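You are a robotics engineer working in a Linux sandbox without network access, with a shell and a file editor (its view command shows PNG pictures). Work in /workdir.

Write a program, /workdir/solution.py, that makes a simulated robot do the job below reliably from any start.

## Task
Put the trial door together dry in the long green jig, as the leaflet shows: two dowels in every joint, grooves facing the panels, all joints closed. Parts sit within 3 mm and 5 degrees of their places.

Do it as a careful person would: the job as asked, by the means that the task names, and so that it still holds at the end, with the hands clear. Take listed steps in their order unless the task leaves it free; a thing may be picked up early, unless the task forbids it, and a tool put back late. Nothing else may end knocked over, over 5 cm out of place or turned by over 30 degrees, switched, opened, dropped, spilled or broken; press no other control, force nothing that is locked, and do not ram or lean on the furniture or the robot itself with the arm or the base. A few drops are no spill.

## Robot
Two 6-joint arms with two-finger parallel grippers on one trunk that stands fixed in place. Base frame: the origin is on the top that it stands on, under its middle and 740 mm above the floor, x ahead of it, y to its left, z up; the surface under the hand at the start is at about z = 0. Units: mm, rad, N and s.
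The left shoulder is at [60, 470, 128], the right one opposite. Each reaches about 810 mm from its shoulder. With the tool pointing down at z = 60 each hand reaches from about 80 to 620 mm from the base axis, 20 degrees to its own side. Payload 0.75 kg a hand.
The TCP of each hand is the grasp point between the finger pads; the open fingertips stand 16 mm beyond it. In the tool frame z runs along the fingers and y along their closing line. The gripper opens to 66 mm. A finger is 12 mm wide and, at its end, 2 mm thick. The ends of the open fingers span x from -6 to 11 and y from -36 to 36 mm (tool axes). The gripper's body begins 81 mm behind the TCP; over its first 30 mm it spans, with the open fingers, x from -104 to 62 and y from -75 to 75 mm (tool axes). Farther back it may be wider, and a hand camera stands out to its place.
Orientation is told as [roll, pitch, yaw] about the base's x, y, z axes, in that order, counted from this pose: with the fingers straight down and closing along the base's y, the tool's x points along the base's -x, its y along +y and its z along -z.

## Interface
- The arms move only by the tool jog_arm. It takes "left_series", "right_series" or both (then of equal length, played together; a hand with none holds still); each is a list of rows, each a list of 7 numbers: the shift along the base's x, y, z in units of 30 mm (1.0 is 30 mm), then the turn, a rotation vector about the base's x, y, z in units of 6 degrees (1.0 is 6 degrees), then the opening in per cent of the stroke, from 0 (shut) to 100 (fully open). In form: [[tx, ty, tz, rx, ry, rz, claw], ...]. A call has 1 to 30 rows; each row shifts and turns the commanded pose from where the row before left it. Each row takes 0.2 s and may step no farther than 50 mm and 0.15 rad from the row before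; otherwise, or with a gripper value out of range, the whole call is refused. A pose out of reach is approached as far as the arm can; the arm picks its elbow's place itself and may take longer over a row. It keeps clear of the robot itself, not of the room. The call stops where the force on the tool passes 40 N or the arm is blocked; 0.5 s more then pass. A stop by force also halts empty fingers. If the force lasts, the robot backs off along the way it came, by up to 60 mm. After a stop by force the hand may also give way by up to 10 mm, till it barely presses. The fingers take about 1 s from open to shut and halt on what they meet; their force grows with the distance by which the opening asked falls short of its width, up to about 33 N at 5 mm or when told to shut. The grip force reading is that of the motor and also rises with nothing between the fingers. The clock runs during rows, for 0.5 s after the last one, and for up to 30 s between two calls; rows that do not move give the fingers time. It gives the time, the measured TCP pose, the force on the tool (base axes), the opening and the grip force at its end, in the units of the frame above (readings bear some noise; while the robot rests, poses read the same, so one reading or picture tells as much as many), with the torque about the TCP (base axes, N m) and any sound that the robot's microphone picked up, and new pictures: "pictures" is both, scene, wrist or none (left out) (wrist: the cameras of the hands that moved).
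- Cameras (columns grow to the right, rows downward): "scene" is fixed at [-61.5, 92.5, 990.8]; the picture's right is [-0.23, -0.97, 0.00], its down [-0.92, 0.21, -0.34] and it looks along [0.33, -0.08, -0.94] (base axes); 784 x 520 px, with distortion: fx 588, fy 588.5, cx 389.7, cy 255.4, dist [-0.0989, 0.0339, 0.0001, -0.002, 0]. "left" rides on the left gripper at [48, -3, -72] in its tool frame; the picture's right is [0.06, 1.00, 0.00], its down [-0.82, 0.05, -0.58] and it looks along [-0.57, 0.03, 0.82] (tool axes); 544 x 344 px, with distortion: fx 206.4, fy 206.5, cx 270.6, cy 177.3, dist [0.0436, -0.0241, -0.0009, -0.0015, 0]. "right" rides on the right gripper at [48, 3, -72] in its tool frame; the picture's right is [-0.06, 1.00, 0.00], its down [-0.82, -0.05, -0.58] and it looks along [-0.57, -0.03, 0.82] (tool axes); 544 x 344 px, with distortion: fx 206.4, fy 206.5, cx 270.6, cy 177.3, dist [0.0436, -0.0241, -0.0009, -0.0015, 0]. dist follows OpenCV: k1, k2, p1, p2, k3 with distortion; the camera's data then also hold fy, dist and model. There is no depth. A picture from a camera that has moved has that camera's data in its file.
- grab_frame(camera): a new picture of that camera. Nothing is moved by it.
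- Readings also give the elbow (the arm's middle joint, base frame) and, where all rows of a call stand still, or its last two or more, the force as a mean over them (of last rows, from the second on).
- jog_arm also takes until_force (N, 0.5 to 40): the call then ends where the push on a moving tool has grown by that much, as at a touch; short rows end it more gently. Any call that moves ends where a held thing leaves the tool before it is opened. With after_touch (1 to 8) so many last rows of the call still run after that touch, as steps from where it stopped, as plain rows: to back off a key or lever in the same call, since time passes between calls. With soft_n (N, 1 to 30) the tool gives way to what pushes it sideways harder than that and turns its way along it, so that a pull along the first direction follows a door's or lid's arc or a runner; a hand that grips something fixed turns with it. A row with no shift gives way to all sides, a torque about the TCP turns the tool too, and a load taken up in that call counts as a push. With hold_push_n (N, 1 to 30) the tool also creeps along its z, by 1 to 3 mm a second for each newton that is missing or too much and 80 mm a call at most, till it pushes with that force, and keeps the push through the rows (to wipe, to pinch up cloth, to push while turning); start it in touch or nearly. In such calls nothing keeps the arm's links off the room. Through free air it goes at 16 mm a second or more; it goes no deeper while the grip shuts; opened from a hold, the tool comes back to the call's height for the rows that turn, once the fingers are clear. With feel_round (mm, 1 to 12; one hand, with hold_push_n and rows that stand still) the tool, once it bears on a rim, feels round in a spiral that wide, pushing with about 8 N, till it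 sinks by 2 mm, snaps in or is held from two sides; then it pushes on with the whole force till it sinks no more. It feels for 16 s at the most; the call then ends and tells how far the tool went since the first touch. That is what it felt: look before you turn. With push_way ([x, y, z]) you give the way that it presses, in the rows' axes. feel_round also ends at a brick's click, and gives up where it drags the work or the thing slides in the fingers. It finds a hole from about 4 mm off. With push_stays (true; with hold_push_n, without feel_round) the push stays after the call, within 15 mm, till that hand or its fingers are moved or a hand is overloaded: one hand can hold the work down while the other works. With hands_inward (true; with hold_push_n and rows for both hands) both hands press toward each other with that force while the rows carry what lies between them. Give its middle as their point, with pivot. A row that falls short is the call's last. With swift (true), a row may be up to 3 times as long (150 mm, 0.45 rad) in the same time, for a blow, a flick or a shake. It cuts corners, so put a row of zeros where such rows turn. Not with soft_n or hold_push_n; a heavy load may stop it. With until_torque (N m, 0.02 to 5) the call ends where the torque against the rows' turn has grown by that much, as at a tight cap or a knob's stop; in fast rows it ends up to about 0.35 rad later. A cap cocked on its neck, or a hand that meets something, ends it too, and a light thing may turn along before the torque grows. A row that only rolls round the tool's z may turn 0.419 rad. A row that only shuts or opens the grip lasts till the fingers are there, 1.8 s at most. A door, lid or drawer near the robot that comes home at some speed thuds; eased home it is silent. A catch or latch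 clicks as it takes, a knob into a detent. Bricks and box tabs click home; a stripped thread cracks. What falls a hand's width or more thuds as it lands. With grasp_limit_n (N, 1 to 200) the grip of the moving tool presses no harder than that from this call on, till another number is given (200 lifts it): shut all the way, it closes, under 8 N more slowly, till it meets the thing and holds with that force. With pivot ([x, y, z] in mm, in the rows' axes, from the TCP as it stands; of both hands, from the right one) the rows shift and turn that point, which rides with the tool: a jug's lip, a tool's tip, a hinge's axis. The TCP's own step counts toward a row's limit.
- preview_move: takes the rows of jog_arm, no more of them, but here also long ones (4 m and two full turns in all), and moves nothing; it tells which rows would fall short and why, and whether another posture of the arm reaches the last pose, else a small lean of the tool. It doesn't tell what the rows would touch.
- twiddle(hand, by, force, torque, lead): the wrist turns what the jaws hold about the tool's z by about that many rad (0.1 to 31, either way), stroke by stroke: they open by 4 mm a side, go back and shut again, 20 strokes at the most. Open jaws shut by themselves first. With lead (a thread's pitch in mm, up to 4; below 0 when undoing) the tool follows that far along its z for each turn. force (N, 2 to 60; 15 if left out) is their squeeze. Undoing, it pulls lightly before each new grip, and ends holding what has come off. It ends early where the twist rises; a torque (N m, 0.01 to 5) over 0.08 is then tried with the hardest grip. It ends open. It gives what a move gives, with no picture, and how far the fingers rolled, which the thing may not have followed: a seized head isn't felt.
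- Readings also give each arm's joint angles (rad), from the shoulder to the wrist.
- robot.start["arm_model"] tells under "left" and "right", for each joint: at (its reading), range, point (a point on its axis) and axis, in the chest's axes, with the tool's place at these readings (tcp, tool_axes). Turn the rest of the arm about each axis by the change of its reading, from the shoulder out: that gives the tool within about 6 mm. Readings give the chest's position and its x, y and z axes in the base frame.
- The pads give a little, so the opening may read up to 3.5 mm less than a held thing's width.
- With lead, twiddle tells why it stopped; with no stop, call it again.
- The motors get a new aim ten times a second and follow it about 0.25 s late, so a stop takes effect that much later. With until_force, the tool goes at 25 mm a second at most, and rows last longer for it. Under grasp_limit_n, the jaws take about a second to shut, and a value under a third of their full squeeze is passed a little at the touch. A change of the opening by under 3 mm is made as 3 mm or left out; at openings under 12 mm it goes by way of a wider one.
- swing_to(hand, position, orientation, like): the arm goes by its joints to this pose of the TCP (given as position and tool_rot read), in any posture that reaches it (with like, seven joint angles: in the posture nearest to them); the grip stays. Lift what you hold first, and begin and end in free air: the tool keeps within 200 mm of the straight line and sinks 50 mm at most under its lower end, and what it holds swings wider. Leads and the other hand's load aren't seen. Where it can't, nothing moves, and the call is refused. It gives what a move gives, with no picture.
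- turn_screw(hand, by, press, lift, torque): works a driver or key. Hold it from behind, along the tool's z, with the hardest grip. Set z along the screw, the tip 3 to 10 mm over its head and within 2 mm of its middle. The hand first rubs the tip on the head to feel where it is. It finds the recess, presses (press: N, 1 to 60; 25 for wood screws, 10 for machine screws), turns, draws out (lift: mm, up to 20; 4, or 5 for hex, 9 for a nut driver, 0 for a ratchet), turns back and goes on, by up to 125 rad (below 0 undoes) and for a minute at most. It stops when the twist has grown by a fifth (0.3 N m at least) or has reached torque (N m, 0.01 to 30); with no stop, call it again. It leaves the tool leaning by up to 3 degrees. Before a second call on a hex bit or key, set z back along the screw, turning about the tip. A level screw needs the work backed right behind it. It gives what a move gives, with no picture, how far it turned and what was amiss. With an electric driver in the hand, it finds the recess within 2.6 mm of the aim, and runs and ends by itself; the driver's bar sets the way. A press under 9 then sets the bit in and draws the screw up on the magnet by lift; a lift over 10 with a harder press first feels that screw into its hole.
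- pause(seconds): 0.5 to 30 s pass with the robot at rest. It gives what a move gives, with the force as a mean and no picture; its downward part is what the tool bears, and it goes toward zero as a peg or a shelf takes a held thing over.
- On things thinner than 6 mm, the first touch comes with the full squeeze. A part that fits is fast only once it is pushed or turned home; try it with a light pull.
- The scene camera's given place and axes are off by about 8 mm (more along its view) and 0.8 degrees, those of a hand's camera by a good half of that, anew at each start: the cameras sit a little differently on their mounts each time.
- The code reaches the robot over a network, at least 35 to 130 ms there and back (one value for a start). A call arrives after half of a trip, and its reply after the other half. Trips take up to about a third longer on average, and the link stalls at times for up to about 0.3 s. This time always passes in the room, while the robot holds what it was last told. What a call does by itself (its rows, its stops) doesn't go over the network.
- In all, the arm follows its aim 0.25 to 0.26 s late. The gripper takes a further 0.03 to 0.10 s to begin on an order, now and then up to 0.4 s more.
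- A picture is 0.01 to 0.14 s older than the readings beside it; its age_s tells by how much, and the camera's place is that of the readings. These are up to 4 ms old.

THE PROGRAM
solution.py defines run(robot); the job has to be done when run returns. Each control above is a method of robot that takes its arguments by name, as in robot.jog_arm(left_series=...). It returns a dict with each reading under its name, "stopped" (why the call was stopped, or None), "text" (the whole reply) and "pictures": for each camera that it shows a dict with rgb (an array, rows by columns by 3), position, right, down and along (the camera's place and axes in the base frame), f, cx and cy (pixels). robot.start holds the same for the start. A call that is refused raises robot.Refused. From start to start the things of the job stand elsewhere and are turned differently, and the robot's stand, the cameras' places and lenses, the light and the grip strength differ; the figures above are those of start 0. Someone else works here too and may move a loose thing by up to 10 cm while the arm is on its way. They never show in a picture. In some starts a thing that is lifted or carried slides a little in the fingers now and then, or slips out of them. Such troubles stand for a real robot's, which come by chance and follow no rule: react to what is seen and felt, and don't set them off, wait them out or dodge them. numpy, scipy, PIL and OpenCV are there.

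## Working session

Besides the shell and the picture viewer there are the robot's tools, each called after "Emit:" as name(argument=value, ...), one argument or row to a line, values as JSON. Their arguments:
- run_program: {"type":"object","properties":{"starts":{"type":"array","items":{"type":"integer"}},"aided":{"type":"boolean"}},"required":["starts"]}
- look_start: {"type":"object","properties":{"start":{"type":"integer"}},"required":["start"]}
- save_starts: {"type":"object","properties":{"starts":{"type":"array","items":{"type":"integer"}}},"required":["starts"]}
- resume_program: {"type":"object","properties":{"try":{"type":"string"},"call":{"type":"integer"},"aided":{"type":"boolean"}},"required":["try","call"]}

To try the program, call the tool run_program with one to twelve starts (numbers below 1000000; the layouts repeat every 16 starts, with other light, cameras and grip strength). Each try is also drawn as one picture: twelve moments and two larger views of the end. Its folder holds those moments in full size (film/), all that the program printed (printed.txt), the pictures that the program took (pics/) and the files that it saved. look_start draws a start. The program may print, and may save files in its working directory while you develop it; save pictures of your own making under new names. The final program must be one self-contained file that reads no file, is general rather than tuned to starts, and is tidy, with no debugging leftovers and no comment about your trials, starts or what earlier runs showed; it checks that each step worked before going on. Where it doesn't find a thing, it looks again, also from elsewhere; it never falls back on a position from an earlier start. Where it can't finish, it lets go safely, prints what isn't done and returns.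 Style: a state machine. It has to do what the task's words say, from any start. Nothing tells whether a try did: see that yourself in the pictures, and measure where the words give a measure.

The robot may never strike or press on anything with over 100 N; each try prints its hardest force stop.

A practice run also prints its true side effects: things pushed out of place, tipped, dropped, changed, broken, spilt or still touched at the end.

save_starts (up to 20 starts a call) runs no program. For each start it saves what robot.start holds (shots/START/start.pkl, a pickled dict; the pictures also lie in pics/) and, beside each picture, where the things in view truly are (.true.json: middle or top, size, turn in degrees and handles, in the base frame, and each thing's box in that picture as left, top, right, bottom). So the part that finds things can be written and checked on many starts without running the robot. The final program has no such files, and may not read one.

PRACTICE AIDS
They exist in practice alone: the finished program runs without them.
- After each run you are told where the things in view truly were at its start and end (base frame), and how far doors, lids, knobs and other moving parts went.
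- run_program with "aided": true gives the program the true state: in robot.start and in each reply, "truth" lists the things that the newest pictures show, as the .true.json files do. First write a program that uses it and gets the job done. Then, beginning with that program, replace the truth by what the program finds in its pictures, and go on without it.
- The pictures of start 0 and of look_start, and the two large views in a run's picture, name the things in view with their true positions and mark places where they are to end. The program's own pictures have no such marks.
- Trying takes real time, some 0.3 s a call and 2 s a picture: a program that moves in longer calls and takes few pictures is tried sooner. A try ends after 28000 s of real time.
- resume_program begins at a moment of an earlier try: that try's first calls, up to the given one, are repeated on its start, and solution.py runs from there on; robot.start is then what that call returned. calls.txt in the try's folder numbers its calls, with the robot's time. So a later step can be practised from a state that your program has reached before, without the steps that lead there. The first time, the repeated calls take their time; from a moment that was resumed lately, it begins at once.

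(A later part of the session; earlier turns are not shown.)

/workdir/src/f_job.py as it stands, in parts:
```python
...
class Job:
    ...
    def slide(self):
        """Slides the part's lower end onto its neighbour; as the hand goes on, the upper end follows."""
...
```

```bash
cd /workdir && cat src/a_core.py src/b_shapes.py
```

```text
"""Dry assembly of the trial door: two rails, three uprights, two panels and twelve dowels.

The shapes of the parts are known; their places are found in pictures.  One Kalman filter holds
the poses of all things together with the errors of the arms' joints and of the cameras' mounts,
and every picture refines it by the edges that it shows.  A state machine works down the leaflet.
Units are mm and rad.  Poses are 4 x 4 matrices in the base frame.
"""
from collections import Counter
from itertools import product, takewhile

import cv2
import numpy as np
from numpy.linalg import inv, norm
from scipy.spatial.distance import cdist
from scipy.spatial.transform import Rotation

# ---------------------------------------------------------------------------------- geometry

X, Y, Z = np.eye(3)
DEG = np.pi / 180


def rot(vector):
    return cv2.Rodrigues(np.asarray(vector, float))[0]


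def rotvec(matrix):
    return Rotation.from_matrix(matrix[:3, :3]).as_rotvec()


def pose(position=(0, 0, 0), rotation=np.eye(3)):
    T = np.eye(4)
    T[:3, :3], T[:3, 3] = rotation, position
    return T


def turn(vector, about=(0, 0, 0)):
    return pose(about - rot(vector) @ about, rot(vector))


def apply(T, points):
    return points @ T[:3, :3].T + T[:3, 3]


def adjoint(T):
    """Takes a small shift and turn from T's own axes into those that T is given in."""
    A = np.kron(np.eye(2), T[:3, :3])
    A[:3, 3:] = np.cross(T[:3, 3], T[:3, :3].T).T
    return A


def difference(goal, now):
    """The shift and the turn, in base axes, that lead from one pose to another."""
    return np.r_[goal[:3, 3] - now[:3, 3], rotvec(goal[:3, :3] @ now[:3, :3].T)]


def span(a, b):
    """How far apart two poses are, a turn being counted by the way that the wrist goes."""
    cosine = ((a[:3, :3] * b[:3, :3]).sum() - 1) / 2
    return max(norm(a[:3, 3] - b[:3, 3]), 220 * np.arccos(np.clip(cosine, -1, 1)))


def shifted(T, d):
    """The pose that has this difference from another."""
    return pose(T[:3, 3] + d[:3], rot(d[3:]) @ T[:3, :3])


def straight(start, goal, step):
    """Poses along the straight way to a goal, at most a step apart."""
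    count = int(span(goal, start) / step) + 1
    return [shifted(start, difference(goal, start) * (k + 1) / count) for k in range(count)]


def unit(v):
    return v / (norm(v, axis=-1, keepdims=True) + 1e-12)


def box_distance(points, half):
    """How far points lie outside a box round the origin; below zero inside it."""
    outside = np.abs(points) - half
    return norm(np.maximum(outside, 0), axis=-1) + np.minimum(outside.max(-1), 0)


def raised(T, height):
    return pose(height * Z) @ T


HALF_TURN = turn(Z * np.pi)

# -------------------------------------------------------------------------------- kinematics

SIDE = {"left": 1, "right": -1}
OTHER = {"left": "right", "right": "left"}
TOOL_DOWN = np.diag([-1.0, 1.0, -1.0])
UPPER_ARM, FOREARM, HAND = np.array([60.0, 0, 300]), 300.0, 199.7


def shoulder(hand):
    return np.array([60.0, 470 * SIDE[hand], 128])


def forward(hand, q):
    """The tool's pose, and for each of the six joints the twist of its axis (as columns)."""
    roll = -SIDE[hand] * Z
    links = (0 * Z, UPPER_ARM, FOREARM * Z, 0 * Z, 0 * Z, HAND * Z)
    point, R, points, axes = shoulder(hand), np.eye(3), [], []
    for axis, angle, link in zip((roll, Y, Y, roll, Y, roll), q, links):
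        points.append(point)
        axes.append(R @ axis)
        R = R @ rot(axis * angle)
        point = point + R @ link
    return pose(point, R), np.c_[np.cross(points, axes), axes].T


def effects(hand, q, point):
    """The shift of a point that rides with the tool, and the turn, that each joint gives (as columns)."""
    tool, axes = forward(hand, q)
    return adjoint(pose(-apply(tool, point))) @ axes


def inverse(hand, T):
    """Joint angles for a tool pose, elbow up; the arm is stretched toward what it cannot reach."""
    sign, upper = -SIDE[hand], norm(UPPER_ARM)
    wrist = T[:3, 3] - HAND * T[:3, 2] - shoulder(hand)
    bend = np.arccos(np.clip((wrist @ wrist - upper**2 - FOREARM**2) / (2 * upper * FOREARM), -1, 1))
    waist = np.arctan2(wrist[1], wrist[0])
    lean = np.arctan2(norm(wrist[:2]), wrist[2])
    lean -= np.arctan2(FOREARM * np.sin(bend), upper + FOREARM * np.cos(bend))
    crank = np.arctan2(UPPER_ARM[0], UPPER_ARM[2])
    R = (rot(Z * waist) @ rot(Y * (lean + bend))).T @ T[:3, :3]
    return np.array([sign * waist, lean - crank, bend + crank, sign * np.arctan2(R[1, 2], R[0, 2]),
                     np.arccos(np.clip(R[2, 2], -1, 1)), sign * np.arctan2(R[2, 1], -R[2, 0])])


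def elbow(hand, q):
    return shoulder(hand) + rot(-SIDE[hand] * Z * q[0]) @ rot(Y * q[1]) @ UPPER_ARM


def comfortable(hand, q, spare=0.0):
    """Whether a posture has so many degrees of travel to spare, and its elbow keeps off the wall on the left."""
    low, high = np.array([(26, -120, 15, -165), (150, 120, 121, 165)])
    within = (q[2:] / DEG > low + spare) & (q[2:] / DEG < high - spare)
    return within.all() and elbow(hand, q)[1] < 502


def read_pose(reply, hand):
    tilt = Rotation.from_euler("xyz", reply[hand + "_tool_rot"]).as_matrix()
    return pose(reply[hand + "_position"], tilt @ TOOL_DOWN)


def read_posture(reply, hand):
    """The joint readings, refined by the finer reading of the tool's pose."""
    q = np.delete(reply[hand + "_joint angles"], 2)
    weight = np.repeat([1 / 150, 2.0], 3)
    J, off = effects(hand, q, 0 * Z) * weight[:, None], difference(read_pose(reply, hand), forward(hand, q)[0])
    return q + np.linalg.solve(J.T @ J + np.eye(6), J.T @ (weight * off))


def pointing(heading, tilt=0.0):
    """The tool's axes when its camera looks toward a heading and the fingers are tilted that way too."""
    return rot(Z * heading * DEG) @ rot(-Y * tilt * DEG) @ TOOL_DOWN


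# ------------------------------------------------------------------------------------ shapes
# A shape's origin is the middle of its underside: x is through the door, y along it and z up.

THICK, WIDE, GROOVE_DEEP = 12.0, 42.0, 5.0
RAIL_LONG, RAIL_HIGH, UPRIGHT_LONG = 346.0, 42.0, 180.0
PANEL_THICK, PANEL_WIDE, PANEL_HIGH = 5.0, 118.0, 189.0
DOWEL_THICK, DOWEL_LONG = 6.0, 35.0
JOINTS, HOLES = (152.0, 0.0, -152.0), (10.0, -10.0)
RAIL_BORE, UPRIGHT_BORE = 15.0, 21.0
JIG_PLATE, JIG_FLOOR, JIG_TOP = 9.0, 12.0, 36.0
HOLDER_FLOOR, HOLDER_TOP = 5.0, 36.0
RACK_TOP, RACK_FLOOR, RACK_PITCH = 20.0, 8.0, 28.0

BENCH, WOOD, GREEN, WHITE, GREY, SAGE, HOLE, BEECH, VAGUE, BACKDROP = range(10)
COLOURS = np.array([(165, 125, 95), (195, 142, 80), (110, 150, 115), (240, 232, 222), (160, 152, 145),
                    (145, 170, 130), (40, 30, 20), (230, 190, 140), (0, 0, 0), (165, 125, 95)], float)


def box(paint, x, y, z):
    """Each extent is a pair of limits, or one number for a half width about zero."""
    return np.array([np.sort(e) if np.ndim(e) else (-e, e) for e in (x, y, z)], float).T, paint


def hole(y, z):
    return y, z - 0.05, z + 0.05, DOWEL_THICK / 2, HOLE


class Shape:
    """Boxes and upright cylinders (y, bottom, top, radius, paint), with points along their edges."""

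    def __init__(self, paint, boxes=(), pegs=()):
        self.paint, self.boxes, self.pegs = paint, list(boxes), list(pegs)
        limits = [b for b, _ in boxes] + [box(0, r, (y - r, y + r), (a, b))[0] for y, a, b, r, _ in pegs]
        self.limits = np.array([np.min(limits, (0, 1)), np.max(limits, (0, 1))])
        self.size = self.limits[1] - self.limits[0]
        self.footprint = np.ptp([b for b, p in boxes if p == paint] or limits, (0, 1))[:2]
        self.corners = np.stack(np.meshgrid(*self.limits.T), -1).reshape(-1, 3)
        points, ways = [], []
        for (low, high), _ in boxes:
            for axis in range(3):
                count = int((high - low)[axis] / 1.5)
                for u, v in ((0, 0), (0, 1), (1, 0), (1, 1)):
                    share = np.c_[(np.arange(count) + 0.5) / max(count, 1), np.full((count, 2), (u, v))]
                    points.append(low + np.roll(share, axis, 1) * (high - low))
                    ways.append(np.tile(np.eye(3)[axis], (count, 1)))
        ring = np.array([rot(Z * a) @ X for a in np.arange(24) * 15 * DEG])
        for y, _, top, radius, colour in pegs:
            if colour == HOLE:
                points.append(ring * radius + (0, y, top))
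                ways.append(np.cross(Z, ring))
        self.points = np.vstack(points + [np.zeros((0, 3))])
        self.ways = np.vstack(ways + [np.zeros((0, 3))])

    def distance(self, points):
        return box_distance(points - self.limits.mean(0), self.size / 2)

    def edges(self, eye):
        """Points on the edges and their directions; a dowel's outline depends on the eye's place."""
        points, ways = [self.points], [self.ways]
        for y, bottom, top, radius, colour in self.pegs:
            if colour == HOLE:
                continue
            toward = (eye - y * Y) * (1, 1, 0)
            half = np.arccos(min(radius / norm(toward), 1))
            heights = np.arange(bottom + 1, top - 0.5, 0.7)[:, None]
            for angle in (half, -half):
                points.append(y * Y + rot(Z * angle) @ unit(toward) * radius * 1.001 + heights * Z)
                ways.append(np.tile(Z, (len(heights), 1)))
            ring = np.array([rot(Z * a) @ unit(toward) for a in np.linspace(-1.2, 1.2, 9)])
            for level, sign in ((top, -1), (top, 1), (bottom, 1)):
                points.append(sign * ring * radius + (0, y, level))
                ways.append(np.cross(Z, ring))
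        return np.vstack(points), np.vstack(ways)

    def cast(self, eye, rays):
        """For each ray: how far along it the shape is hit, the paint there and the face's axis."""
        slope = 1 / np.where(np.abs(rays) < 1e-9, 1e-9, rays)
        depth, paint, face = np.full(len(rays), np.inf), np.zeros(len(rays), int), np.zeros(len(rays), int)

        def slabs(limits, rows):
            a, b = (limits[0] - eye) * slope[rows], (limits[1] - eye) * slope[rows]
            return np.minimum(a, b), np.maximum(a, b)

        def enter(near, far, colour):
            first = near.max(1)
            hit = (first < far.min(1)) & (first > 0) & (first < depth[rows])
            depth[rows[hit]], paint[rows[hit]], face[rows[hit]] = first[hit], colour, near.argmax(1)[hit]

        near, far = slabs(self.limits, slice(None))
        rows = np.flatnonzero(np.maximum(near.max(1), 0) < far.min(1))
        if len(rows):
            for limits, colour in self.boxes:
                enter(*slabs(limits, rows), colour)
            for y, bottom, top, radius, colour in self.pegs:
                near, far = slabs(np.array([bottom * Z, top * Z]), rows)
                flat, off = rays[rows, :2], eye[:2] - (0, y)
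                a, b = (flat**2).sum(1) + 1e-12, flat @ off
                root = np.sqrt(np.maximum(b * b - a * (off @ off - radius**2), 0))
                near[:, :2], far[:, :2] = ((-b - root) / a)[:, None], ((-b + root) / a)[:, None]
                enter(near, far, colour)
        return depth, paint, face


def rail_shape(groove_up):
    half, floor = RAIL_LONG / 2, RAIL_HIGH - GROOVE_DEEP
    cheeks = [box(WHITE, (3 * s, 6 * s), half, (0, RAIL_HIGH)) for s in (1, -1)]
    if not groove_up:
        return Shape(WHITE, cheeks + [box(WHITE, 3, half, (GROOVE_DEEP, RAIL_HIGH))])
    return Shape(WHITE, cheeks + [box(GREY, 3, half, (0, floor))],
                 [hole(y + dy, floor) for y in JOINTS for dy in HOLES])


def upright_shape(grooves):
    """A muntin has two grooves; a stile has one, on its +y side."""
    half = WIDE / 2
    core = (-half + GROOVE_DEEP * (grooves == 2), half - GROOVE_DEEP)
    cheeks = [box(WHITE, (3 * s, 6 * s), half, (0, UPRIGHT_LONG)) for s in (1, -1)]
    return Shape(WHITE, cheeks + [box(WHITE, 3, core, (0, UPRIGHT_LONG))],
                 [hole(y, UPRIGHT_LONG) for y in HOLES])


JIG = Shape(GREEN, [box(GREEN, 20.2, 200.2, (JIG_PLATE, JIG_TOP)), box(WOOD, 39.5, 200.2, (0, JIG_PLATE))]
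            + [box(VAGUE, x, y, (JIG_TOP, JIG_TOP + 0.1))
               for x, y in ((8.3, 175), (20, (174, 177.5)), (20, (-174, -177.5)))])
RACK = Shape(WOOD, [box(WOOD, 12, 175.5, (0, RACK_TOP))])
FULL_RACK = Shape(WOOD, RACK.boxes, [(RACK_PITCH * (i - 5.5), RACK_TOP, RACK_FLOOR + DOWEL_LONG - 0.7, DOWEL_THICK / 2,
                                      BEECH) for i in range(12)])
LOWER_RAIL, UPPER_RAIL = rail_shape(True), rail_shape(False)
STILE, MUNTIN = UPRIGHTS = upright_shape(1), upright_shape(2)
ANY_UPRIGHT = Shape(WHITE, [box(WHITE, THICK / 2, WIDE / 2, (0, UPRIGHT_LONG))], STILE.pegs)
PANEL = Shape(SAGE, [box(SAGE, PANEL_THICK / 2, PANEL_WIDE / 2, (0, PANEL_HIGH))])
DOWEL = Shape(BEECH, pegs=[(0, 0.7, DOWEL_LONG - 0.7, DOWEL_THICK / 2, BEECH)])

# The outline of the finger on the +y side as its camera sees it, from the pad's plane, in tool axes.
FINGER = np.array([(15.5, 14.6, -20), (8.2, 0.7, 16), (8.2, 0, 16), (-2, 0, 16), (-13.2, 3.1, -20)])
FINGERTIP, PALM = np.array([(3.0, 0, 16), (10, 0, -75)])


def finger_outline(sign, opening):
    return (FINGER + Y * opening / 2) * (1, sign, 1)


# Rows of balls (centre and radius) that cover a finger and the rest of the hand, in tool axes.
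FINGER_BALLS = np.vstack([np.linspace(*row) for row in (
    ((1, 1.5, 13.5, 3), (-12, 13, -45, 11), 10), ((5, 1.5, 13.5, 3), (14, 13, -45, 11), 10),
    ((1, 9, -25, 8), (1, 14, -70, 13), 4), ((-12, 14, -65, 13), (14, 14, -65, 13), 2))])
HAND_BALLS = np.vstack([np.linspace(*row) for row in (
    ((-10, -65, -92, 13), (-10, 65, -92, 13), 9), ((10, -65, -92, 13), (10, 65, -92, 13), 9),
    ((53, 0, -81, 15), (25, 0, -100, 12), 3), ((-30, 0, -125, 34), (-80, 0, -128, 34), 3),
    ((0, 0, -125, 38), (0, 0, -HAND, 38), 4))])


def arm_balls(hand, q, opening):
    """Balls in the base frame that cover an arm."""
    tool, middle = forward(hand, q)[0], elbow(hand, q)
    finger = FINGER_BALLS + (0, opening / 2, 0, 0)
    balls = np.vstack([finger, finger * (1, -1, 1, 1), HAND_BALLS])
    balls[:, :3] = apply(tool, balls[:, :3])
    return np.vstack([balls, np.linspace(balls[-1], (*middle, 42), 9),
                      np.linspace((*middle, 50), (*shoulder(hand), 60), 6)])
```

```bash
cd /workdir && cat src/c_vision.py
```

```text
# ------------------------------------------------------------------------------------ vision

ALL_ROUND = unit(np.mgrid[-1:2, -1:2, -1:2].reshape(3, -1).T)


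def tone(rgb):
    """Brightness and two colour contrasts, as logarithms: light and colour cast only shift them."""
    mix = np.float32([[0.2, 1.5, 0], [0.2, -1.5, 1.5], [0.2, 0, -1.5]])
    return np.log(np.asarray(rgb, np.float32) + 12) @ mix


def sample(image, spots):
    """The image's values at a two-dimensional array of pixel places."""
    return cv2.remap(image, spots.astype(np.float32), None, cv2.INTER_LINEAR, borderMode=cv2.BORDER_REPLICATE)


def rise(change, steps):
    """The part of changes in tone that goes the expected way; where none is expected, any way counts."""
    return np.where(steps.any(-1), (change * steps).sum(-1), norm(change, axis=-1))


class Picture:
    """A camera's picture, with the arms' postures and openings at that time."""

    def __init__(self, camera, data, reply):
        self.rgb, self.hand = np.ascontiguousarray(data["rgb"]), camera if camera in SIDE else None
        self.q = {hand: read_posture(reply, hand) for hand in SIDE}
        self.opening = {hand: reply[hand + "_grip_width"] for hand in SIDE}
        self.focal = np.array([data["f"], data.get("fy", data["f"])])
        self.centre = np.array([data["cx"], data["cy"]])
        self.dist = np.array(data.get("dist", np.zeros(5)), float)
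        axes = np.array([data["right"], data["down"], data["along"]]).T
        self.told = pose(data["position"], Rotation.from_matrix(axes).as_matrix())
        self.sharp = cv2.GaussianBlur(self.rgb.astype(np.float32), (0, 0), 0.6)
        self.tones = {blur: tone(cv2.GaussianBlur(self.sharp, (0, 0), blur)) for blur in (1, 2)}
        self.free = None

    def cover(self, image, hulls):
        """Fills in the outlines of convex sets of points that are given in the camera's axes."""
        for hull in hulls:
            points = hull[hull[:, 2] > 10]
            if len(points):
                cv2.fillConvexPoly(image, cv2.convexHull(np.int32(np.round(self.pixels(points)))), 1)
        return image

    def shows(self, spots):
        u, v = np.moveaxis(np.round(spots).astype(int), -1, 0)
        return self.free[np.clip(v, 0, self.free.shape[0] - 1), np.clip(u, 0, self.free.shape[1] - 1)]

    def pixels(self, points):
        """Where points that are given in the camera's axes appear."""
        x, y = np.moveaxis(points[..., :2] / np.maximum(points[..., 2:], 1e-3), -1, 0)
        k1, k2, p1, p2, k3 = self.dist
        r2 = np.minimum(x * x + y * y, 2.9)
        scale = 1 + r2 * (k1 + r2 * (k2 + r2 * k3)) + 2 * np.clip(p1 * y + p2 * x, -0.05, 0.05)
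        return np.stack([x * scale + p2 * r2, y * scale + p1 * r2], -1) * self.focal + self.centre

    def rays(self, spots):
        matrix = np.diag([*self.focal, 1.0])
        matrix[:2, 2] = self.centre
        flat = cv2.undistortPointsIter(spots.reshape(-1, 1, 2), matrix, self.dist, None, None, (3, 25, 1e-3))
        return np.c_[flat[:, 0], np.ones(len(flat))]

    def contrast(self, spots, normals, steps, blur):
        """How well edges at these places (one row for each guess) show the expected steps in tone."""
        reach = normals * (blur + 0.5)
        change = sample(self.tones[blur], spots + reach) - sample(self.tones[blur], spots - reach)
        return np.where(self.shows(spots), np.tanh(rise(change, steps) / 0.25), 0.15).mean(-1)

    def find_edges(self, spots, normals, steps, reach):
        """For each spot: how far along its normal the expected edge lies, and whether there is one."""
        offsets = np.arange(-np.ceil(reach) - 1.5, np.ceil(reach) + 1.6, 0.5)
        line = spots[:, None] + normals[:, None] * offsets[:, None]
        along = normals[:, None, ::-1] * (1, -1)
        profile = sum(sample(self.sharp, line + along * k) for k in (-0.8, 0, 0.8)) / 3
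        tones = tone(profile)
        step = rise(tones[:, 5:-1] - tones[:, 1:-5], steps[:, None])
        slope = norm(profile[:, 3:-1] - profile[:, 1:-3], axis=2)
        before, here, after = slope[:, :-2], slope[:, 1:-1], slope[:, 2:]
        peak = (here >= before) & (here > after) & (here > 5) & (step > 0.04)
        score = peak * np.minimum(step, 0.25) * np.exp(-0.5 * (offsets[3:-3] / reach) ** 2)
        best = np.arange(len(spots)), score.argmax(1)
        fine = (before - after)[best] / np.minimum((before - 2 * here + after)[best], -1e-6)
        return offsets[3:-3][best[1]] + 0.25 * np.clip(fine, -1, 1), score[best] > 0


class Unknown:
    """Six numbers of the filter's state: a pose, corrected in its own axes, or six joint errors."""

    def __init__(self, value, first):
        self.value, self.rows = value, slice(first, first + 6)

    def corrected(self, change):
        d = change[self.rows]
        return self.value + d if self.value.ndim == 1 else self.value @ pose(d[:3], rot(d[3:]))


class Body:
    """A thing of the job.  Its place is given in the axes of its bearer: a hand, a body or None for the bench."""

    def __init__(self, shape, place, bearer):
        self.shape, self.place, self.bearer = shape, place, bearer
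        self.veiled = 0.0  # a holder may hide it up to this height


class World:
    """What is known of the things, of the arms' errors and of the cameras' mounts."""

    OFFSET = np.array([1.2, 1.2, 1.2, 3, 3, 3]) * DEG
    DRIFT = np.array([0.06, 0.06, 0.06, 0.1, 0.1, 0.1]) * DEG
    JITTER = np.array([0.035, 0.035, 0.04, 0.06, 0.06, 0.06]) * DEG

    def __init__(self, scene, mounts, postures):
        self.unknowns, self.cov, self.bodies = [], np.zeros((0, 0)), []
        self.random = np.random.default_rng(0)
        self.q = dict(postures)
        self.scene = self.unknown(scene, np.zeros(6))
        self.mount = {h: self.unknown(mounts[h], [4, 4, 6] + [0.3 * DEG] * 3) for h in SIDE}
        self.errors = {h: [self.unknown(np.zeros(6), spread) for spread in (self.OFFSET, self.DRIFT, self.JITTER)]
                       for h in SIDE}

    def unknown(self, value, spread):
        self.unknowns.append(Unknown(value, len(self.cov)))
        self.cov = np.pad(self.cov, (0, 6))
        self.cov[-6:, -6:] = np.diag(np.square(spread))
        return self.unknowns[-1]

    def add(self, shape, place, spread, bearer=None):
        self.bodies.append(Body(shape, self.unknown(place, spread), bearer))
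        return self.bodies[-1]

    def state(self):
        return {u: u.value for u in self.unknowns}, self.cov.copy(), dict(self.q), list(self.bodies)

    def restore(self, state):
        values, cov, q, bodies = state
        self.unknowns, self.cov, self.q, self.bodies = list(values), cov.copy(), dict(q), list(bodies)
        for unknown, value in values.items():
            unknown.value = value

    def best_of(self, fit, options):
        """Tries a fit with each option, keeps the outcome of the one that scores best and tells that score."""
        before, outcomes = self.state(), []
        for option in options:
            outcomes.append((fit(option), self.state()))
            self.restore(before)
        score, state = max(outcomes, key=lambda outcome: outcome[0])
        self.restore(state)
        return score

    def fade(self, unknown, keep, added):
        self.cov[unknown.rows] *= np.reshape(keep, (-1, 1))
        self.cov[:, unknown.rows] *= keep
        self.cov[unknown.rows, unknown.rows] += added

    def moved(self, hand, q):
        """Takes a new posture of an arm; its small errors change with the way it has gone."""
        if np.array_equal(q, self.q[hand]):
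            return
        _, drift, jitter = self.errors[hand]
        change = np.abs(q - self.q[hand])
        for error, spread, keep in ((drift, self.DRIFT, np.exp(-norm(change) / 0.5 - change / 0.05)),
                                    (jitter, self.JITTER, np.exp(-change / 0.001))):
            error.value = error.value * keep
            self.fade(error, keep, np.diag(spread**2 * (1 - keep**2)))
        self.q[hand] = q

    def loosen(self, body, spread, about=(0, 0, 0), keep=1.0):
        """Allows that a body has shifted and turned, in its own axes, about a point of it."""
        A = adjoint(pose(about))
        self.fade(body.place, keep, A @ np.diag(np.square(spread)) @ A.T)

    def put(self, body, bearer, place, spread, about=(0, 0, 0)):
        """Hands a body over to a new bearer, in whose axes the place is given."""
        body.bearer, body.place.value, body.veiled = bearer, place, 0.0
        self.loosen(body, spread, about, keep=0.0)

    def turn_about(self, body):
        """Gives a body the axes of its twin that is turned half round."""
        body.place.value = body.place.value @ HALF_TURN
        self.fade(body.place, np.array([-1.0, -1, 1, -1, -1, 1]), 0.0)

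    def joint_error(self, hand):
        return sum(error.value for error in self.errors[hand])

    def tool(self, hand):
        return forward(hand, self.q[hand] + self.joint_error(hand))[0]

    def place(self, body):
        """The pose of a body or of any other bearer in the base frame."""
        if isinstance(body, Body):
            return self.place(body.bearer) @ body.place.value
        return self.tool(body) if body else np.eye(4)

    def chain(self, bearer, unknown):
        """A pose in the base frame, and its twist for a change of each number of the state."""
        T, A = np.eye(4), np.zeros((6, len(self.cov)))
        if isinstance(bearer, Body):
            T, A = self.chain(bearer.bearer, bearer.place)
        elif bearer:
            T, axes = forward(bearer, self.q[bearer] + self.joint_error(bearer))
            for error in self.errors[bearer]:
                A[:, error.rows] = axes
        T = T @ unknown.value
        A[:, unknown.rows] = adjoint(T)
        return T, A

    def camera(self, picture):
        for hand in SIDE:
            self.moved(hand, picture.q[hand])
        return self.chain(picture.hand, self.mount.get(picture.hand, self.scene))

    def mask(self, picture):
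        """Marks the pixels that the robot does not cover."""
        robot, view = np.zeros(picture.rgb.shape[:2], np.uint8), inv(self.camera(picture)[0])
        for hand, opening in picture.opening.items():
            if hand != picture.hand:
                balls = arm_balls(hand, self.q[hand] + self.joint_error(hand), opening)[:, None]
                picture.cover(robot, apply(view, balls[..., :3]) + balls[..., 3:] * ALL_ROUND)
                continue
            for sign in (1, -1):
                line = picture.pixels(apply(inv(self.mount[hand].value), finger_outline(sign, opening)))
                base, low = line[0] - (0, 6), line[-1] + 3 * (line[-1] - line[-2])
                outline = [base + (sign * 600, 0), base, *line, low, low + (sign * 600, 0)]
                cv2.fillPoly(robot, [np.int32(np.round(outline))], 1)
        robot[[0, -1]] = robot[:, [0, -1]] = 1
        picture.free = cv2.dilate(robot, cv2.getStructuringElement(cv2.MORPH_ELLIPSE, (7, 7))) == 0
        return picture

    def view(self, picture, body):
        """A body's pose in the camera's axes, and its twist in its own axes for each number of the state."""
        (camera, by_camera), (place, by_place) = self.camera(picture), self.chain(body.bearer, body.place)
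        return inv(camera) @ place, adjoint(inv(place)) @ (by_place - by_camera)

    def cast(self, eye, rays):
        """Depth, paint and unsigned normal of what the rays hit."""
        depth = np.where(rays[:, 2] < -1e-3, (eye[2] + 5) / np.maximum(-rays[:, 2], 1e-3), 1e6)
        x, y, _ = (eye + rays * depth[:, None]).T
        paint = np.where((x > 0) & (x < 490) & (np.abs(y) < 480), BENCH, BACKDROP)
        normal = np.tile(Z, (len(rays), 1))
        for body in self.bodies:
            T = self.place(body)
            far, colour, face = body.shape.cast(apply(inv(T), eye), rays @ T[:3, :3])
            hit = far < depth
            depth[hit], paint[hit] = far[hit], colour[hit]
            normal[hit] = 0.3 if body.shape is DOWEL else np.abs(T[:3, face[hit]].T)
        return depth, paint, normal

    def outline(self, picture, body):
        """The points on a body's edges that should show well, with their normals and steps in tone.

        The step is zero where it cannot be foreseen: at a dowel, before the backdrop, between two upright faces.
        """
        camera, view = self.camera(picture)[0], self.view(picture, body)[0]
        points, ways = body.shape.edges(inv(view)[:3, 3])
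        seen = apply(view, points)
        spots = picture.pixels(seen)
        along = picture.pixels(apply(view, points + 0.2 * ways)) - spots
        normals = unit(along)[:, ::-1] * (1, -1)
        rows = np.flatnonzero((seen[:, 2] > 20) & (norm(seen[:, :2], axis=1) < 1.5 * seen[:, 2])
                              & picture.shows(spots))
        rows = rows[self.cast(camera[:3, 3], seen[rows] @ camera[:3, :3].T)[0] > 1 - 0.3 / seen[rows, 2]]
        cells = np.c_[np.round(spots[rows] / (1.5 if body.shape is DOWEL else 2.5)), np.round(ways[rows])]
        rows = rows[np.unique(cells, axis=0, return_index=True)[1]]
        if not len(rows):
            return points[rows], normals[rows], np.zeros((0, 3))
        beside = spots[rows] + normals[rows] * np.array([-2.2, -0.3, 0.3, 2.2])[:, None, None]
        _, paint, facing = self.cast(camera[:3, 3], picture.rays(beside) @ camera[:3, :3].T)
        looks = np.c_[tone(COLOURS[paint] * (0.55 + 0.45 * facing[:, 2:])), 0.15 * facing[:, :2]]
        paint, changes = paint.reshape(4, -1), np.diff(looks.reshape(4, -1, 5), axis=0)
        before, size, after = norm(changes, axis=2)
        good = (size > 0.12) & (np.maximum(before, after) < 0.6 * size) & (paint != VAGUE).all(0)
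        good &= apply(camera, seen[rows])[:, 2] > body.veiled + 3
        steps = changes[1, :, :3]
        foreseen = (norm(steps, axis=1) > 0.12) & ~np.isin(paint[1:3], (BACKDROP, BEECH)).any(0)
        foreseen &= (paint[1:3] != SAGE).all(0) | (paint[1:3] == BENCH).any(0)
        return points[rows[good]], normals[rows[good]], (unit(steps) * foreseen[:, None])[good]

    @staticmethod
    def flow(picture, view, points):
        """Where a body's points appear, and how that changes with a twist of the body."""
        spots = picture.pixels(apply(view, points))
        moved = np.stack([points + 0.01 * e for e in np.eye(3)] + [points + np.cross(1e-4 * e, points)
                                                                   for e in np.eye(3)])
        change = (picture.pixels(apply(view, moved)) - spots) / np.repeat([0.01, 1e-4], 3)[:, None, None]
        return spots, np.moveaxis(change, 0, -1)

    def search(self, picture, spots, flow, normals, steps, cov):
        """The twist, among those that the filter allows, that lays the outline best on the picture."""
        rows = self.random.permutation(len(spots))[:400]
        spots, flow, normals, steps = spots[rows], flow[rows], normals[rows], steps[rows]
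        root = np.linalg.cholesky(cov + 1e-14 * np.eye(6))
        flow = np.float32(flow @ root).reshape(-1, 6).T
        guesses = self.random.normal(size=(2500, 6)) * self.random.uniform(0.2, 1.5, (2500, 1))
        for blur in (2, 2, 2, 1, 1, 1):
            moved = np.float32(spots) + (np.float32(guesses) @ flow).reshape(len(guesses), -1, 2)
            score = picture.contrast(moved, np.float32(normals), steps, blur) - 0.004 * (guesses**2).sum(1)
            best = guesses[np.argsort(-score)[:20]]
            scatter = self.random.normal(size=(300, 20)) @ (best - best.mean(0)) / 8
            guesses = np.vstack([best, best[self.random.integers(0, 6, 300)] + scatter])
        return root @ best[0]

    def observe(self, picture, body, need=0.5):
        """Fits a body to a picture.  Tells the share of its outline that was found, and the outline's size.

        The filter takes the fit only if that share is as large as needed.
        """
        view, A = self.view(picture, body)
        start = [Unknown(u.value, u.rows.start) for u in self.unknowns]
        gain, shift = self.cov @ A.T, np.zeros(6)
        cov = A @ gain
        points, normals, steps = self.outline(picture, body)
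        if len(points) < 8:
            return 0.0, 0
        slack = adjoint(pose(points.mean(0))) * np.repeat([0.1, 0.001], 3)
        cov += slack @ slack.T
        spots, flow = self.flow(picture, view, points)
        doubt = np.sqrt(np.percentile(np.einsum("nik,kl,nil->n", flow, cov, flow), 80))

        def settle(twist):
            change = gain @ np.linalg.solve(cov, twist)
            for unknown, was in zip(self.unknowns, start):
                unknown.value = was.corrected(change)

        if doubt > 1.3:
            shift = self.search(picture, spots, flow, normals, steps, cov)
        for reach in (3, 2, 1.5):
            if doubt > 1.3 and reach != 2:
                settle(shift)
                points, normals, steps = self.outline(picture, body)
                if len(points) < 8:
                    settle(0 * shift)
                    return 0.0, 0
            spots, flow = self.flow(picture, view @ pose(shift[:3], rot(shift[3:])), points)
            offset, found = picture.find_edges(spots, normals, steps, reach)
            J = np.einsum("ni,nik->nk", normals, flow)
            target = offset + J @ shift
            for _ in range(6):
                weight = found / (1 + ((target - J @ shift) / (0.3 * reach)) ** 2) / 0.8**2
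                information = J.T @ (J * weight[:, None])
                shift = np.linalg.solve(information + inv(cov), J.T @ (weight * target))
        share = np.mean(found & (np.abs(target - J @ shift) < 0.8))
        settle(shift * (share >= need))
        if share >= need:
            self.cov -= gain @ np.linalg.solve(np.eye(6) + information @ cov, information) @ gain.T
            self.cov = (self.cov + self.cov.T) / 2
        return share, len(points)

    def see_fingers(self, picture):
        """Finds how a camera sits on its hand from the outline of the open fingers."""
        mount, share = self.mount[picture.hand], np.linspace(0.15, 0.85, 12)[:, None]
        points, ways, signs = [], [], []
        for sign in (1, -1):
            back, ridge, front, rear, low = finger_outline(sign, picture.opening[picture.hand])
            for a, b in (((back + ridge) / 2, ridge), (front, rear), (rear, (rear + low) / 2)):
                points.append(a + share * (b - a))
                ways.append(np.tile(sign * unit(b - a), (len(share), 1)))
        points, ways = np.vstack(points), np.vstack(ways)
        view, A = inv(mount.value), -adjoint(mount.value)
        gain = self.cov[:, mount.rows] @ A.T
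        cov = A @ gain[mount.rows] + np.diag(np.repeat([0.1, 0.002], 3) ** 2)
        spots, flow = self.flow(picture, view, points)
        normals = unit(picture.pixels(apply(view, points + ways)) - spots)[:, ::-1] * (-1, 1)
        steps = np.tile(np.float32([1, 0, 0]), (len(points), 1))
        picture.free = np.ones(picture.rgb.shape[:2], bool)
        shift = self.search(picture, spots, flow, normals, steps, cov)
        for reach in (3, 2, 1.5):
            spots, flow = self.flow(picture, view @ pose(shift[:3], rot(shift[3:])), points)
            offset, found = picture.find_edges(spots, normals, steps, reach)
            J = np.einsum("ni,nik->nk", normals, flow)
            target = offset + J @ shift
            for _ in range(6):
                weight = found / (1 + ((target - J @ shift) / (0.3 * reach)) ** 2) / 0.8**2
                information = J.T @ (J * weight[:, None])
                shift = np.linalg.solve(information + inv(cov), J.T @ (weight * target))
        share = np.mean(found & (np.abs(target - J @ shift) < 0.8))
        if share >= 0.6:
            change = gain @ np.linalg.solve(cov, shift)
            for unknown in self.unknowns:
                unknown.value = unknown.corrected(change)
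            self.cov -= gain @ np.linalg.solve(np.eye(6) + information @ cov, information) @ gain.T
        return share
```

```bash
cd /workdir && cat src/d_find.py; cat dev/rec.py; cat dev/mk.py; cat dev/go.py dev/go2.py dev/go3.py
```

```text
# ---------------------------------------------------------------------------- finding things

CELL = 3.0
BENCH_GRID = np.stack(np.meshgrid(np.arange(30, 660, CELL), np.arange(-500, 500, CELL), 0, indexing="ij"), -1)[:, :, 0]
UNSURE = (4, 4, 3, 0.01, 0.015, 0.04)


def paint_map(world, picture, paint):
    """How much each pixel has the colour of a paint, judged against the colour of the bench."""
    spots = picture.pixels(apply(inv(world.camera(picture)[0]), BENCH_GRID[:150:5, ::5]))
    shown = picture.shows(spots)
    if shown.sum() < 20:
        return None
    colour = (picture.tones[1] - np.median(sample(picture.tones[1], spots)[shown], 0))[..., 1:]
    wanted = (tone(COLOURS[paint]) - tone(COLOURS[BENCH]))[1:]
    strength = np.clip(colour @ wanted / (wanted @ wanted) * 2.5 - 0.4, 0, 1)
    return np.float32(strength * np.clip((unit(colour) @ unit(wanted) - 0.86) / 0.08, 0, 1))


def footprints(world, pictures, shape, heights, count):
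    """The likeliest places on the bench for a block of a shape's paint and footprint that fills these heights."""
    size, (total, views) = shape.footprint, np.zeros((2,) + BENCH_GRID.shape[:2], np.float32)
    for picture in pictures:
        view, painted = inv(world.camera(picture)[0]), paint_map(world, picture, shape.paint)
        if painted is None:
            continue
        known = picture.cover(0 * painted, [apply(view @ world.place(b), b.shape.corners) for b in world.bodies])
        for height in heights:
            spots = picture.pixels(apply(view, BENCH_GRID + height * Z))
            shown = picture.shows(spots) * (1 - sample(known, spots))
            total += shown * np.log(0.1 + sample(painted, spots))
            views += shown
    filled = np.exp((total + 0.3 * np.log(0.3)) / (views + 0.3))
    reach = int((norm(size) / 2 + 18) / CELL)
    around = np.moveaxis(np.mgrid[-reach:reach + 1, -reach:reach + 1], 0, -1) * CELL
    best, angles = np.zeros((2,) + filled.shape)
    for angle in np.arange(0, np.pi, 2 * CELL / max(size)):
        outside = (np.abs(around @ rot(Z * angle)[:2, :2]) - np.divide(size, 2)).max(-1)
        inner, ring = np.clip(0.5 - outside / CELL, 0, 1), (outside > 3) & (outside < 15)
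        score = cv2.filter2D(filled, -1, np.float32(inner / inner.sum() - 1.2 * ring / ring.sum()))
        angles[score > best] = angle
        best = np.maximum(best, score)
    places = []
    while len(places) < count and best.max() > 0.02:
        cell = np.unravel_index(best.argmax(), best.shape)
        places.append(pose(BENCH_GRID[cell], rot(Z * angles[cell])))
        best[(np.abs(apply(inv(places[-1]), BENCH_GRID)[..., :2]) < np.divide(size, 2) + 15).all(-1)] = 0
    return places


def find_standing(world, pictures, shapes, count=1, spread=UNSURE):
    """Adds up to so many things of like shapes to the world, those that the pictures bear out best."""
    _, long, high = shapes[0].size
    foot, veiled = (0, 0) if shapes[0] in (JIG, RACK) else (HOLDER_FLOOR, min(HOLDER_TOP, 0.53 * high))

    def fit(shape, place, doubt):
        body = world.add(shape, place, doubt)
        body.veiled = veiled
        sizes = [len(world.outline(picture, body)[0]) * world.random.uniform(0.3, 1) for picture in pictures]
        agreement(world, [pictures[k] for k in np.argsort(sizes)[::-1]], body)
        return body

    heights = np.linspace(max(veiled, 0.4 * high), foot + high - 3, 3)
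    guesses = footprints(world, pictures, shapes[0], heights, count + 5)
    before, fits, found = world.state(), [], []
    for guess, shape, twist in product(guesses, shapes, (0, 8, -8)):
        body = fit(shape, guess @ pose(foot * Z, rot(Z * twist / long)), spread)
        place = world.place(body)
        if abs(place[2, 3] - foot) < 9 and place[2, 2] > np.cos(4 * DEG):
            fits.append((agreement(world, pictures, body, need=np.inf), shape, place))
        world.restore(before)
    for score, shape, place in sorted(fits, key=lambda fit: -fit[0]):
        vacant = all(b.shape.distance(apply(inv(world.place(b)) @ place, high / 2 * Z)) > 8 for b in world.bodies)
        if vacant and score > 0.45: log('   fit', shape.size, fmt(place), int(score * 100))
        if vacant and score > (0.62 if long == RAIL_LONG else 0.5) and len(found) < count:
            found.append(fit(shape, place, np.multiply(spread, 0.25)))
    return found


def agreement(world, pictures, body, need=0.5, floor=20):
    """The share of a body's outline that the pictures show, marked down if little of it is in view."""
    shares, counts = np.array([world.observe(picture, body, need) for picture in pictures]).T
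    return shares @ counts / (counts.sum() + floor)


def calibrate(world, pictures, bodies):
    """Fits fixed things to the pictures of one camera, in several orders because a first fit may mislead."""
    def fit(first):
        for picture, body in product(pictures[first:] + pictures[:first], bodies):
            world.observe(picture, body)
        return np.mean([agreement(world, pictures, body, need=np.inf) for body in bodies])

    return world.best_of(fit, range(5))


def track(world, pictures, body, spread, about=(0, 0, 0), steady=False):
    """Fits a body that has likely moved by a spread about a point of it; unless it is steady, maybe much farther."""
    def fit(scale):
        world.loosen(body, np.multiply(spread, abs(scale)), about)
        share = agreement(world, pictures[::np.sign(scale)], body, floor=1)
        return share - caution * np.log(abs(scale)), share, scale

    caution = 0.08 if body.shape is DOWEL else 0.03  # a dowel is easily taken for the next one
    _, share, scale = world.best_of(fit, (1,) if steady else (1, 5, -5, 25, -25))
    if scale != 1: log('    wider', body.shape.size[1], scale, round(share, 2))
    return share


def shade(world, pictures, body, points, beside):
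    """How bright points of a body are against those to either side of them, in the view where they are darkest."""
    ratios = [1.0]
    for picture, slip in product(pictures, (-0.3, 0, 0.3)):
        camera = world.camera(picture)[0]
        seen = apply(world.view(picture, body)[0], np.array(points) + np.outer(slip + np.array([0, 1, -1]), beside)[:, None])
        spots = picture.pixels(seen)
        clear = world.cast(camera[:3, 3], seen[0] @ camera[:3, :3].T)[0] > 1 - 8 / seen[0, :, 2]
        clear &= picture.shows(spots).all(0) & (norm(spots[1] - spots[2], axis=1) > 4)
        if clear.sum() >= 2:
            light = sample(picture.sharp, spots)[:, clear].mean((1, 2)) + 5
            ratios.append(light[0] / light[1:].min())
    return min(ratios)



import pickle, time, traceback, io, base64, zlib
np.set_printoptions(precision=2,suppress=True,linewidth=200)
_LOG=open('log.txt','w')
_REC=[]
_BASE=[0]
_T0=[0]; CAP=4800
def ncall(): return _BASE[0]+len(_REC)-1
def log(*a): print('[%d]'%ncall(),*a,file=_LOG,flush=True)
def fmt(T): return '%s %s'%(np.round(T[:3,3],1),np.round(Rotation.from_matrix(T[:3,:3]).as_euler('xyz',degrees=True),2))
def fd(d): return np.round(np.r_[d[:3],d[3:]/DEG],2)
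def extra(t): return [l for l in t.split('\n') if not l.startswith(('left_','right_','chest','time_s')) and 'joints allow' not in l]
class Recorder:
    def __init__(s,robot): s._r=robot; s.start=robot.start; s.Refused=robot.Refused; _REC.append(('start',{},robot.start))
    def __getattr__(s,n):
        def f(**k):
            if len(_REC)<3: _T0[0]=time.time()
            if time.time()-_T0[0]>CAP: raise SystemError('real time is up')
            r=getattr(s._r,n)(**k); _REC.append((n,k,r))
            if r.get('stopped'): log('STOP',r['stopped'][:150])
            return r
        return f
class _P(pickle.Pickler):
    def persistent_id(s,o):
        if isinstance(o,Recorder): return 'ROBOT'
        if isinstance(o,Shape) or (isinstance(o,type) and o.__module__==Shape.__module__):
            return next(k for k,v in globals().items() if v is o)
def dumps(o):
    b=io.BytesIO(); _P(b).dump(o); return zlib.compress(b.getvalue(),1)
_CK={}
def save(o,name=''):
    _CK[ncall()]=dumps(o); log('CHECKPOINT',name)
def resume(robot):
    class U(pickle.Unpickler):
        def persistent_load(s,k): return robot if k=='ROBOT' else globals()[k]
    _BASE[0]=RESUME[0]
    return U(io.BytesIO(zlib.decompress(base64.b64decode(RESUME[1])))).load()
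def _pack():
    out=[]
    for n,k,r in _REC:
        r=dict(r); r['pictures']={c:dict(p,rgb=cv2.imencode('.png',np.ascontiguousarray(p['rgb']))[1]) for c,p in (r.get('pictures') or {}).items()}
        out.append((n,k,r))
    for name,o in (('rec',out),('ck',(_BASE[0],_CK))):
        b=pickle.dumps(o)
        for i in range(0,len(b),30000000): open('%s.%02d'%(name,i//30000000),'wb').write(b[i:i+30000000])
def recorded(main):
    def run(robot):
        t0=time.time()
        try: main(Recorder(robot))
        except Exception: log(traceback.format_exc()); print(traceback.format_exc()[-300:])
        log('real',time.time()-t0); _pack()
    return run
PEEK=False
def peek(job):
    if PEEK and job.piece.support.shape is not LOWER_RAIL or job.piece.shape is UPPER_RAIL:
        for h in (OTHER[job.hand],job.hand): job.rig.robot.grab_frame(camera=h)
        save(job)
"""mk.py script [try call]: builds solution.py from src, the recorder and a dev script."""
import sys,glob,pickle,base64
s=''.join(open(f).read() for f in sorted(glob.glob('/workdir/src/[a-z]_*.py')))
if len(sys.argv)>1:
    s+=open('/workdir/dev/rec.py').read()+open(sys.argv[1]).read()
if len(sys.argv)>2:
    ck=pickle.loads(b''.join(open(f,'rb').read() for f in sorted(glob.glob(f'/workdir/runs/{sys.argv[2]}/ck.*'))))[1]; n=int(sys.argv[3])
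    s+='\nRESUME=(%d,%r)\n'%(n,base64.b64encode(ck[n]))
open('/workdir/solution.py','w').write(s); compile(s,'solution','exec')
@recorded
def run(robot):
    if 'RESUME' in globals():
        job=resume(robot)
        if 'time_s' in robot.start: job.rig.take(robot.start)
    else: job=Job(robot)
    try: job.run()
    finally:
        print('state',job.state,job.piece and job.piece.name,'done',len(job.done))
CAP=1500
@recorded
def run(robot):
    job=resume(robot)
    if 'time_s' in robot.start: job.rig.take(robot.start)
    job.todo=[p for p in job.todo if p not in job.done]
    for p in job.todo+job.done:
        if p.name.startswith('dowel in'): p.seat[2,3]=159; p.entry=21
    job.todo[-1].entry=14
    try: job.run()
    finally:
        print('state',job.state,job.piece and job.piece.name,'done',len(job.done))
CAP=1200
def bear_lab(self,touches):
    heights=np.array([t.off()[2] for t in touches])
    for force in (10,15,20,24,27,30):
        for sway in ([()] if force==10 else [(),(0,1.2),(0,2.5)]):
            before=heights
            try: self.rig.drive({t.hand:t.stroke(sway,force) for t in touches})
            except Trouble: log('cut')
            heights=np.array([t.off()[2] for t in touches])
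            log('  press',force,np.round(sway,2),*[(t.hand[0]+' %s %s %s')%(t.off(),fd(difference(self.world.tool(t.hand),t.home))[3:].round(1),self.rig.force(t.hand).round()) for t in touches],[self.rig.width(h) for h in SIDE])
            if len(sway) and sway[1]>2: peek(self)
            if heights.min()<-6 or max(abs(t.off()[0]) for t in touches)>9: raise Trouble('off')
Job.bear_on=bear_lab
@recorded
def run(robot):
    job=resume(robot); rig=job.rig; w=job.world
    if 'time_s' in robot.start: rig.take(robot.start)
    job.hand='left'; job.grip_top(); hand=job.hand
    job.watch('right',apply(job.seat(),-140*Y),[w.tool(hand)]); peek(job)
    lead=0
    for k,amp in enumerate([2,2,2,2,3,3,3,3,4,4,4,4,5,5,5,5,3,2,0,0]):
        side=(-1)**k
        goal=job.seat()@pose((0,side*(amp+lead*(amp>0)),job.miss(job.seat(),job.pinch())[2]-.5))
        rig.sweep(hand,rig.line(hand,[job.tool_for(goal)],step=2),FINGERTIP,(),5)
        m=job.miss(job.seat(),job.pinch()); log('  rack',side*amp,round(lead,1),fd(m),rig.force(hand).round())
        lead=np.clip(lead+.6*(amp-side*m[1]),0,12)
        rig.robot.grab_frame(camera='right'); save(job)
    rig.relax(hand); job.look_at_load(3); log('  seen',fd(job.miss(job.seat())))
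    job.release(); job.flank(); job.look_at_door(); log('  seen',fd(job.miss(job.seat())))
    job.press(); job.flank(); job.look_at_door(); log('  seen',fd(job.miss(job.seat())))
    for h,s in SIDE.items(): job.watch(h,apply(job.seat(),120*s*Y),[])
    peek(job); job.retire()
```

```bash
cd /workdir
ls runs | tail -30 | tr '\n' ' '; echo; grep -v "look\|wider" runs/037_start27/log.txt | sed -n 1,75p | cut -c1-170
```

```text
031_start1 031_start12 031_start15 031_start3 031_start4 031_start6 032_start1 032_start12 032_start15 032_start3 032_start4 032_start6 033_start16 033_start17 033_start19 033_start20 033_start21 033_start22 033_start23 033_start24 033_start26 033_start27 033_start28 033_start30 034_start27 035_start27 036_start27 037_start27 038_start27 039_start27 
[826] CHECKPOINT press dowel in the muntin t=1787
[829]   touch left 7.2 1.1 [-1.01 -0.    2.19]
[830]   press 10 [0.8 1.1] l [-0.3  -0.99 14.28] [-3.  4.  8.]
[831]   press 14 [0.8 1.1] l [ 0.54 -1.14 10.91] [-2.  2. 13.]
[832]   press 18 [0.8 1.1] l [ 0.86 -0.71  1.97] [-4.  5. 12.]
[833]   press 18 [0.8 1.1] l [ 1.07 -1.03  1.73] [ 3. -4. 26.]
[835]   left at [ 0.12 -0.6   2.62] 1.1
[837] CHECKPOINT check dowel in the muntin t=1823
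[839] CHECKPOINT 
[839]   RESULT dowel in the muntin [-0.06 -0.27 -0.07  0.41 -0.1  -0.  ] 0.89 1.2
[839] CHECKPOINT choose dowel in the muntin t=1823
[839]   grip left 11 0 3 4.6 33
[839]   grip left 11 0 6 4.5 40
[839]   grip left 11 0 9 4.5 46
[839]   grip left 11 0 12 4.4 51
[839] CHECKPOINT reach dowel in the muntin t=1823
[843] CHECKPOINT 
[843] CHECKPOINT grasp dowel in the muntin t=1839
[845]   width 4.6 33.0
[845] CHECKPOINT hoist dowel in the muntin t=1843
[848] CHECKPOINT 
[848]   held 55 [-0.01 -0.87  0.1  -0.3   0.03 -0.  ]
[848] CHECKPOINT carry dowel in the muntin t=1847
[850]   watch right 180 45 72 12
[854] CHECKPOINT 
[854]   held [ 0.04 -1.47 -0.18 -0.85  0.05  0.  ]
[854] CHECKPOINT poise dowel in the muntin t=1862
[855]    nudge [-0.83 -0.13 -0.    0.8   0.62 -0.24]
[856]    nudge [ 0.34 -0.96 -0.01  0.69  0.41 -0.13]
[857]    nudge [ 0.01 -0.77 -0.01  0.73  0.43 -0.56]
[858]    nudge [-0.1  -0.48 -0.01  0.8   0.5  -0.24]
[860] CHECKPOINT 
[860]   align [-0.26 -0.27 -0.01  0.7   0.58 -0.18]
[860] CHECKPOINT lower dowel in the muntin t=1868
[861]   lower [ 0.44 -1.23 19.66  0.71  0.65 -0.22] [-1.45  2.31  0.47]
[862]   lower () [ 1.63 -1.06 16.24  1.16  0.72 -0.13] [-3.34  5.33  2.65]
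[862] CHECKPOINT push dowel in the muntin t=1873
[864] CHECKPOINT release dowel in the muntin t=1876
[866] CHECKPOINT check dowel in the muntin t=1879
[868] CHECKPOINT 
[868]   RESULT dowel in the muntin [ 0.82 -0.51 16.01  0.75  1.14 -0.  ] 0.81 2.1
[868] CHECKPOINT press dowel in the muntin t=1879
[871]   touch left 7.2 1.1 [-0.57  0.61  1.38]
[872]   press 10 [0.8 1.1] l [ 0.96 -0.81 14.52] [ 0.  0. 11.]
[873]   press 14 [0.8 1.1] l [2.17 0.14 7.97] [-1.  2. 11.]
[874]   press 14 [0.8 1.1] l [2.19 0.28 1.73] [-4.  6.  8.]
[875]   press 18 [0.8 1.1] l [0.91 0.47 1.24] [-0.  2. 22.]
[876]   press 18 [0.8 1.1] l [0.23 0.54 1.26] [-0.  2. 23.]
[878]   left at [0.58 0.35 2.05] 0.8
[880] CHECKPOINT check dowel in the muntin t=1922
[882] CHECKPOINT 
[882]   RESULT dowel in the muntin [ 0.34  0.03  0.01 -0.05  0.54  0.  ] 0.85 1.7
[882] CHECKPOINT choose dowel in the muntin t=1922
[882]   grip right 11 0 0 4.7 43
[882]   grip right 11 0 3 4.6 48
[882] CHECKPOINT reach dowel in the right stile t=1922
[885] CHECKPOINT 
[885] CHECKPOINT grasp dowel in the right stile t=1934
[888]   width 4.6 32.9
[888] CHECKPOINT hoist dowel in the right stile t=1940
[891] CHECKPOINT 
[891]   held 55 [-0.09  1.21 -0.73  1.43  0.09  0.  ]
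[891] CHECKPOINT carry dowel in the right stile t=1944
[893]   watch left 180 45 72 12
[897] CHECKPOINT 
[897]   held [-0.14  1.12 -1.03  1.18  0.09  0.  ]
[897] CHECKPOINT poise dowel in the right stile t=1958
[898]    nudge [-0.28  0.54  0.18 -0.62  0.06  0.05]
[899]    nudge [ 0.57 -0.01 -0.   -0.64 -0.12 -0.26]
[900]    nudge [ 0.57 -0.01 -0.   -0.64 -0.12 -0.26]
[901]    nudge [ 0.57 -0.01 -0.   -0.64 -0.12 -0.26]
[902]    nudge [ 0.57 -0.01 -0.   -0.64 -0.12 -0.26]
[903]    nudge [ 0.57 -0.01 -0.   -0.64 -0.12 -0.26]
[904]    nudge [ 0.57 -0.01 -0.   -0.64 -0.12 -0.26]
[905]    nudge [ 0.57 -0.01 -0.   -0.64 -0.12 -0.26]
```

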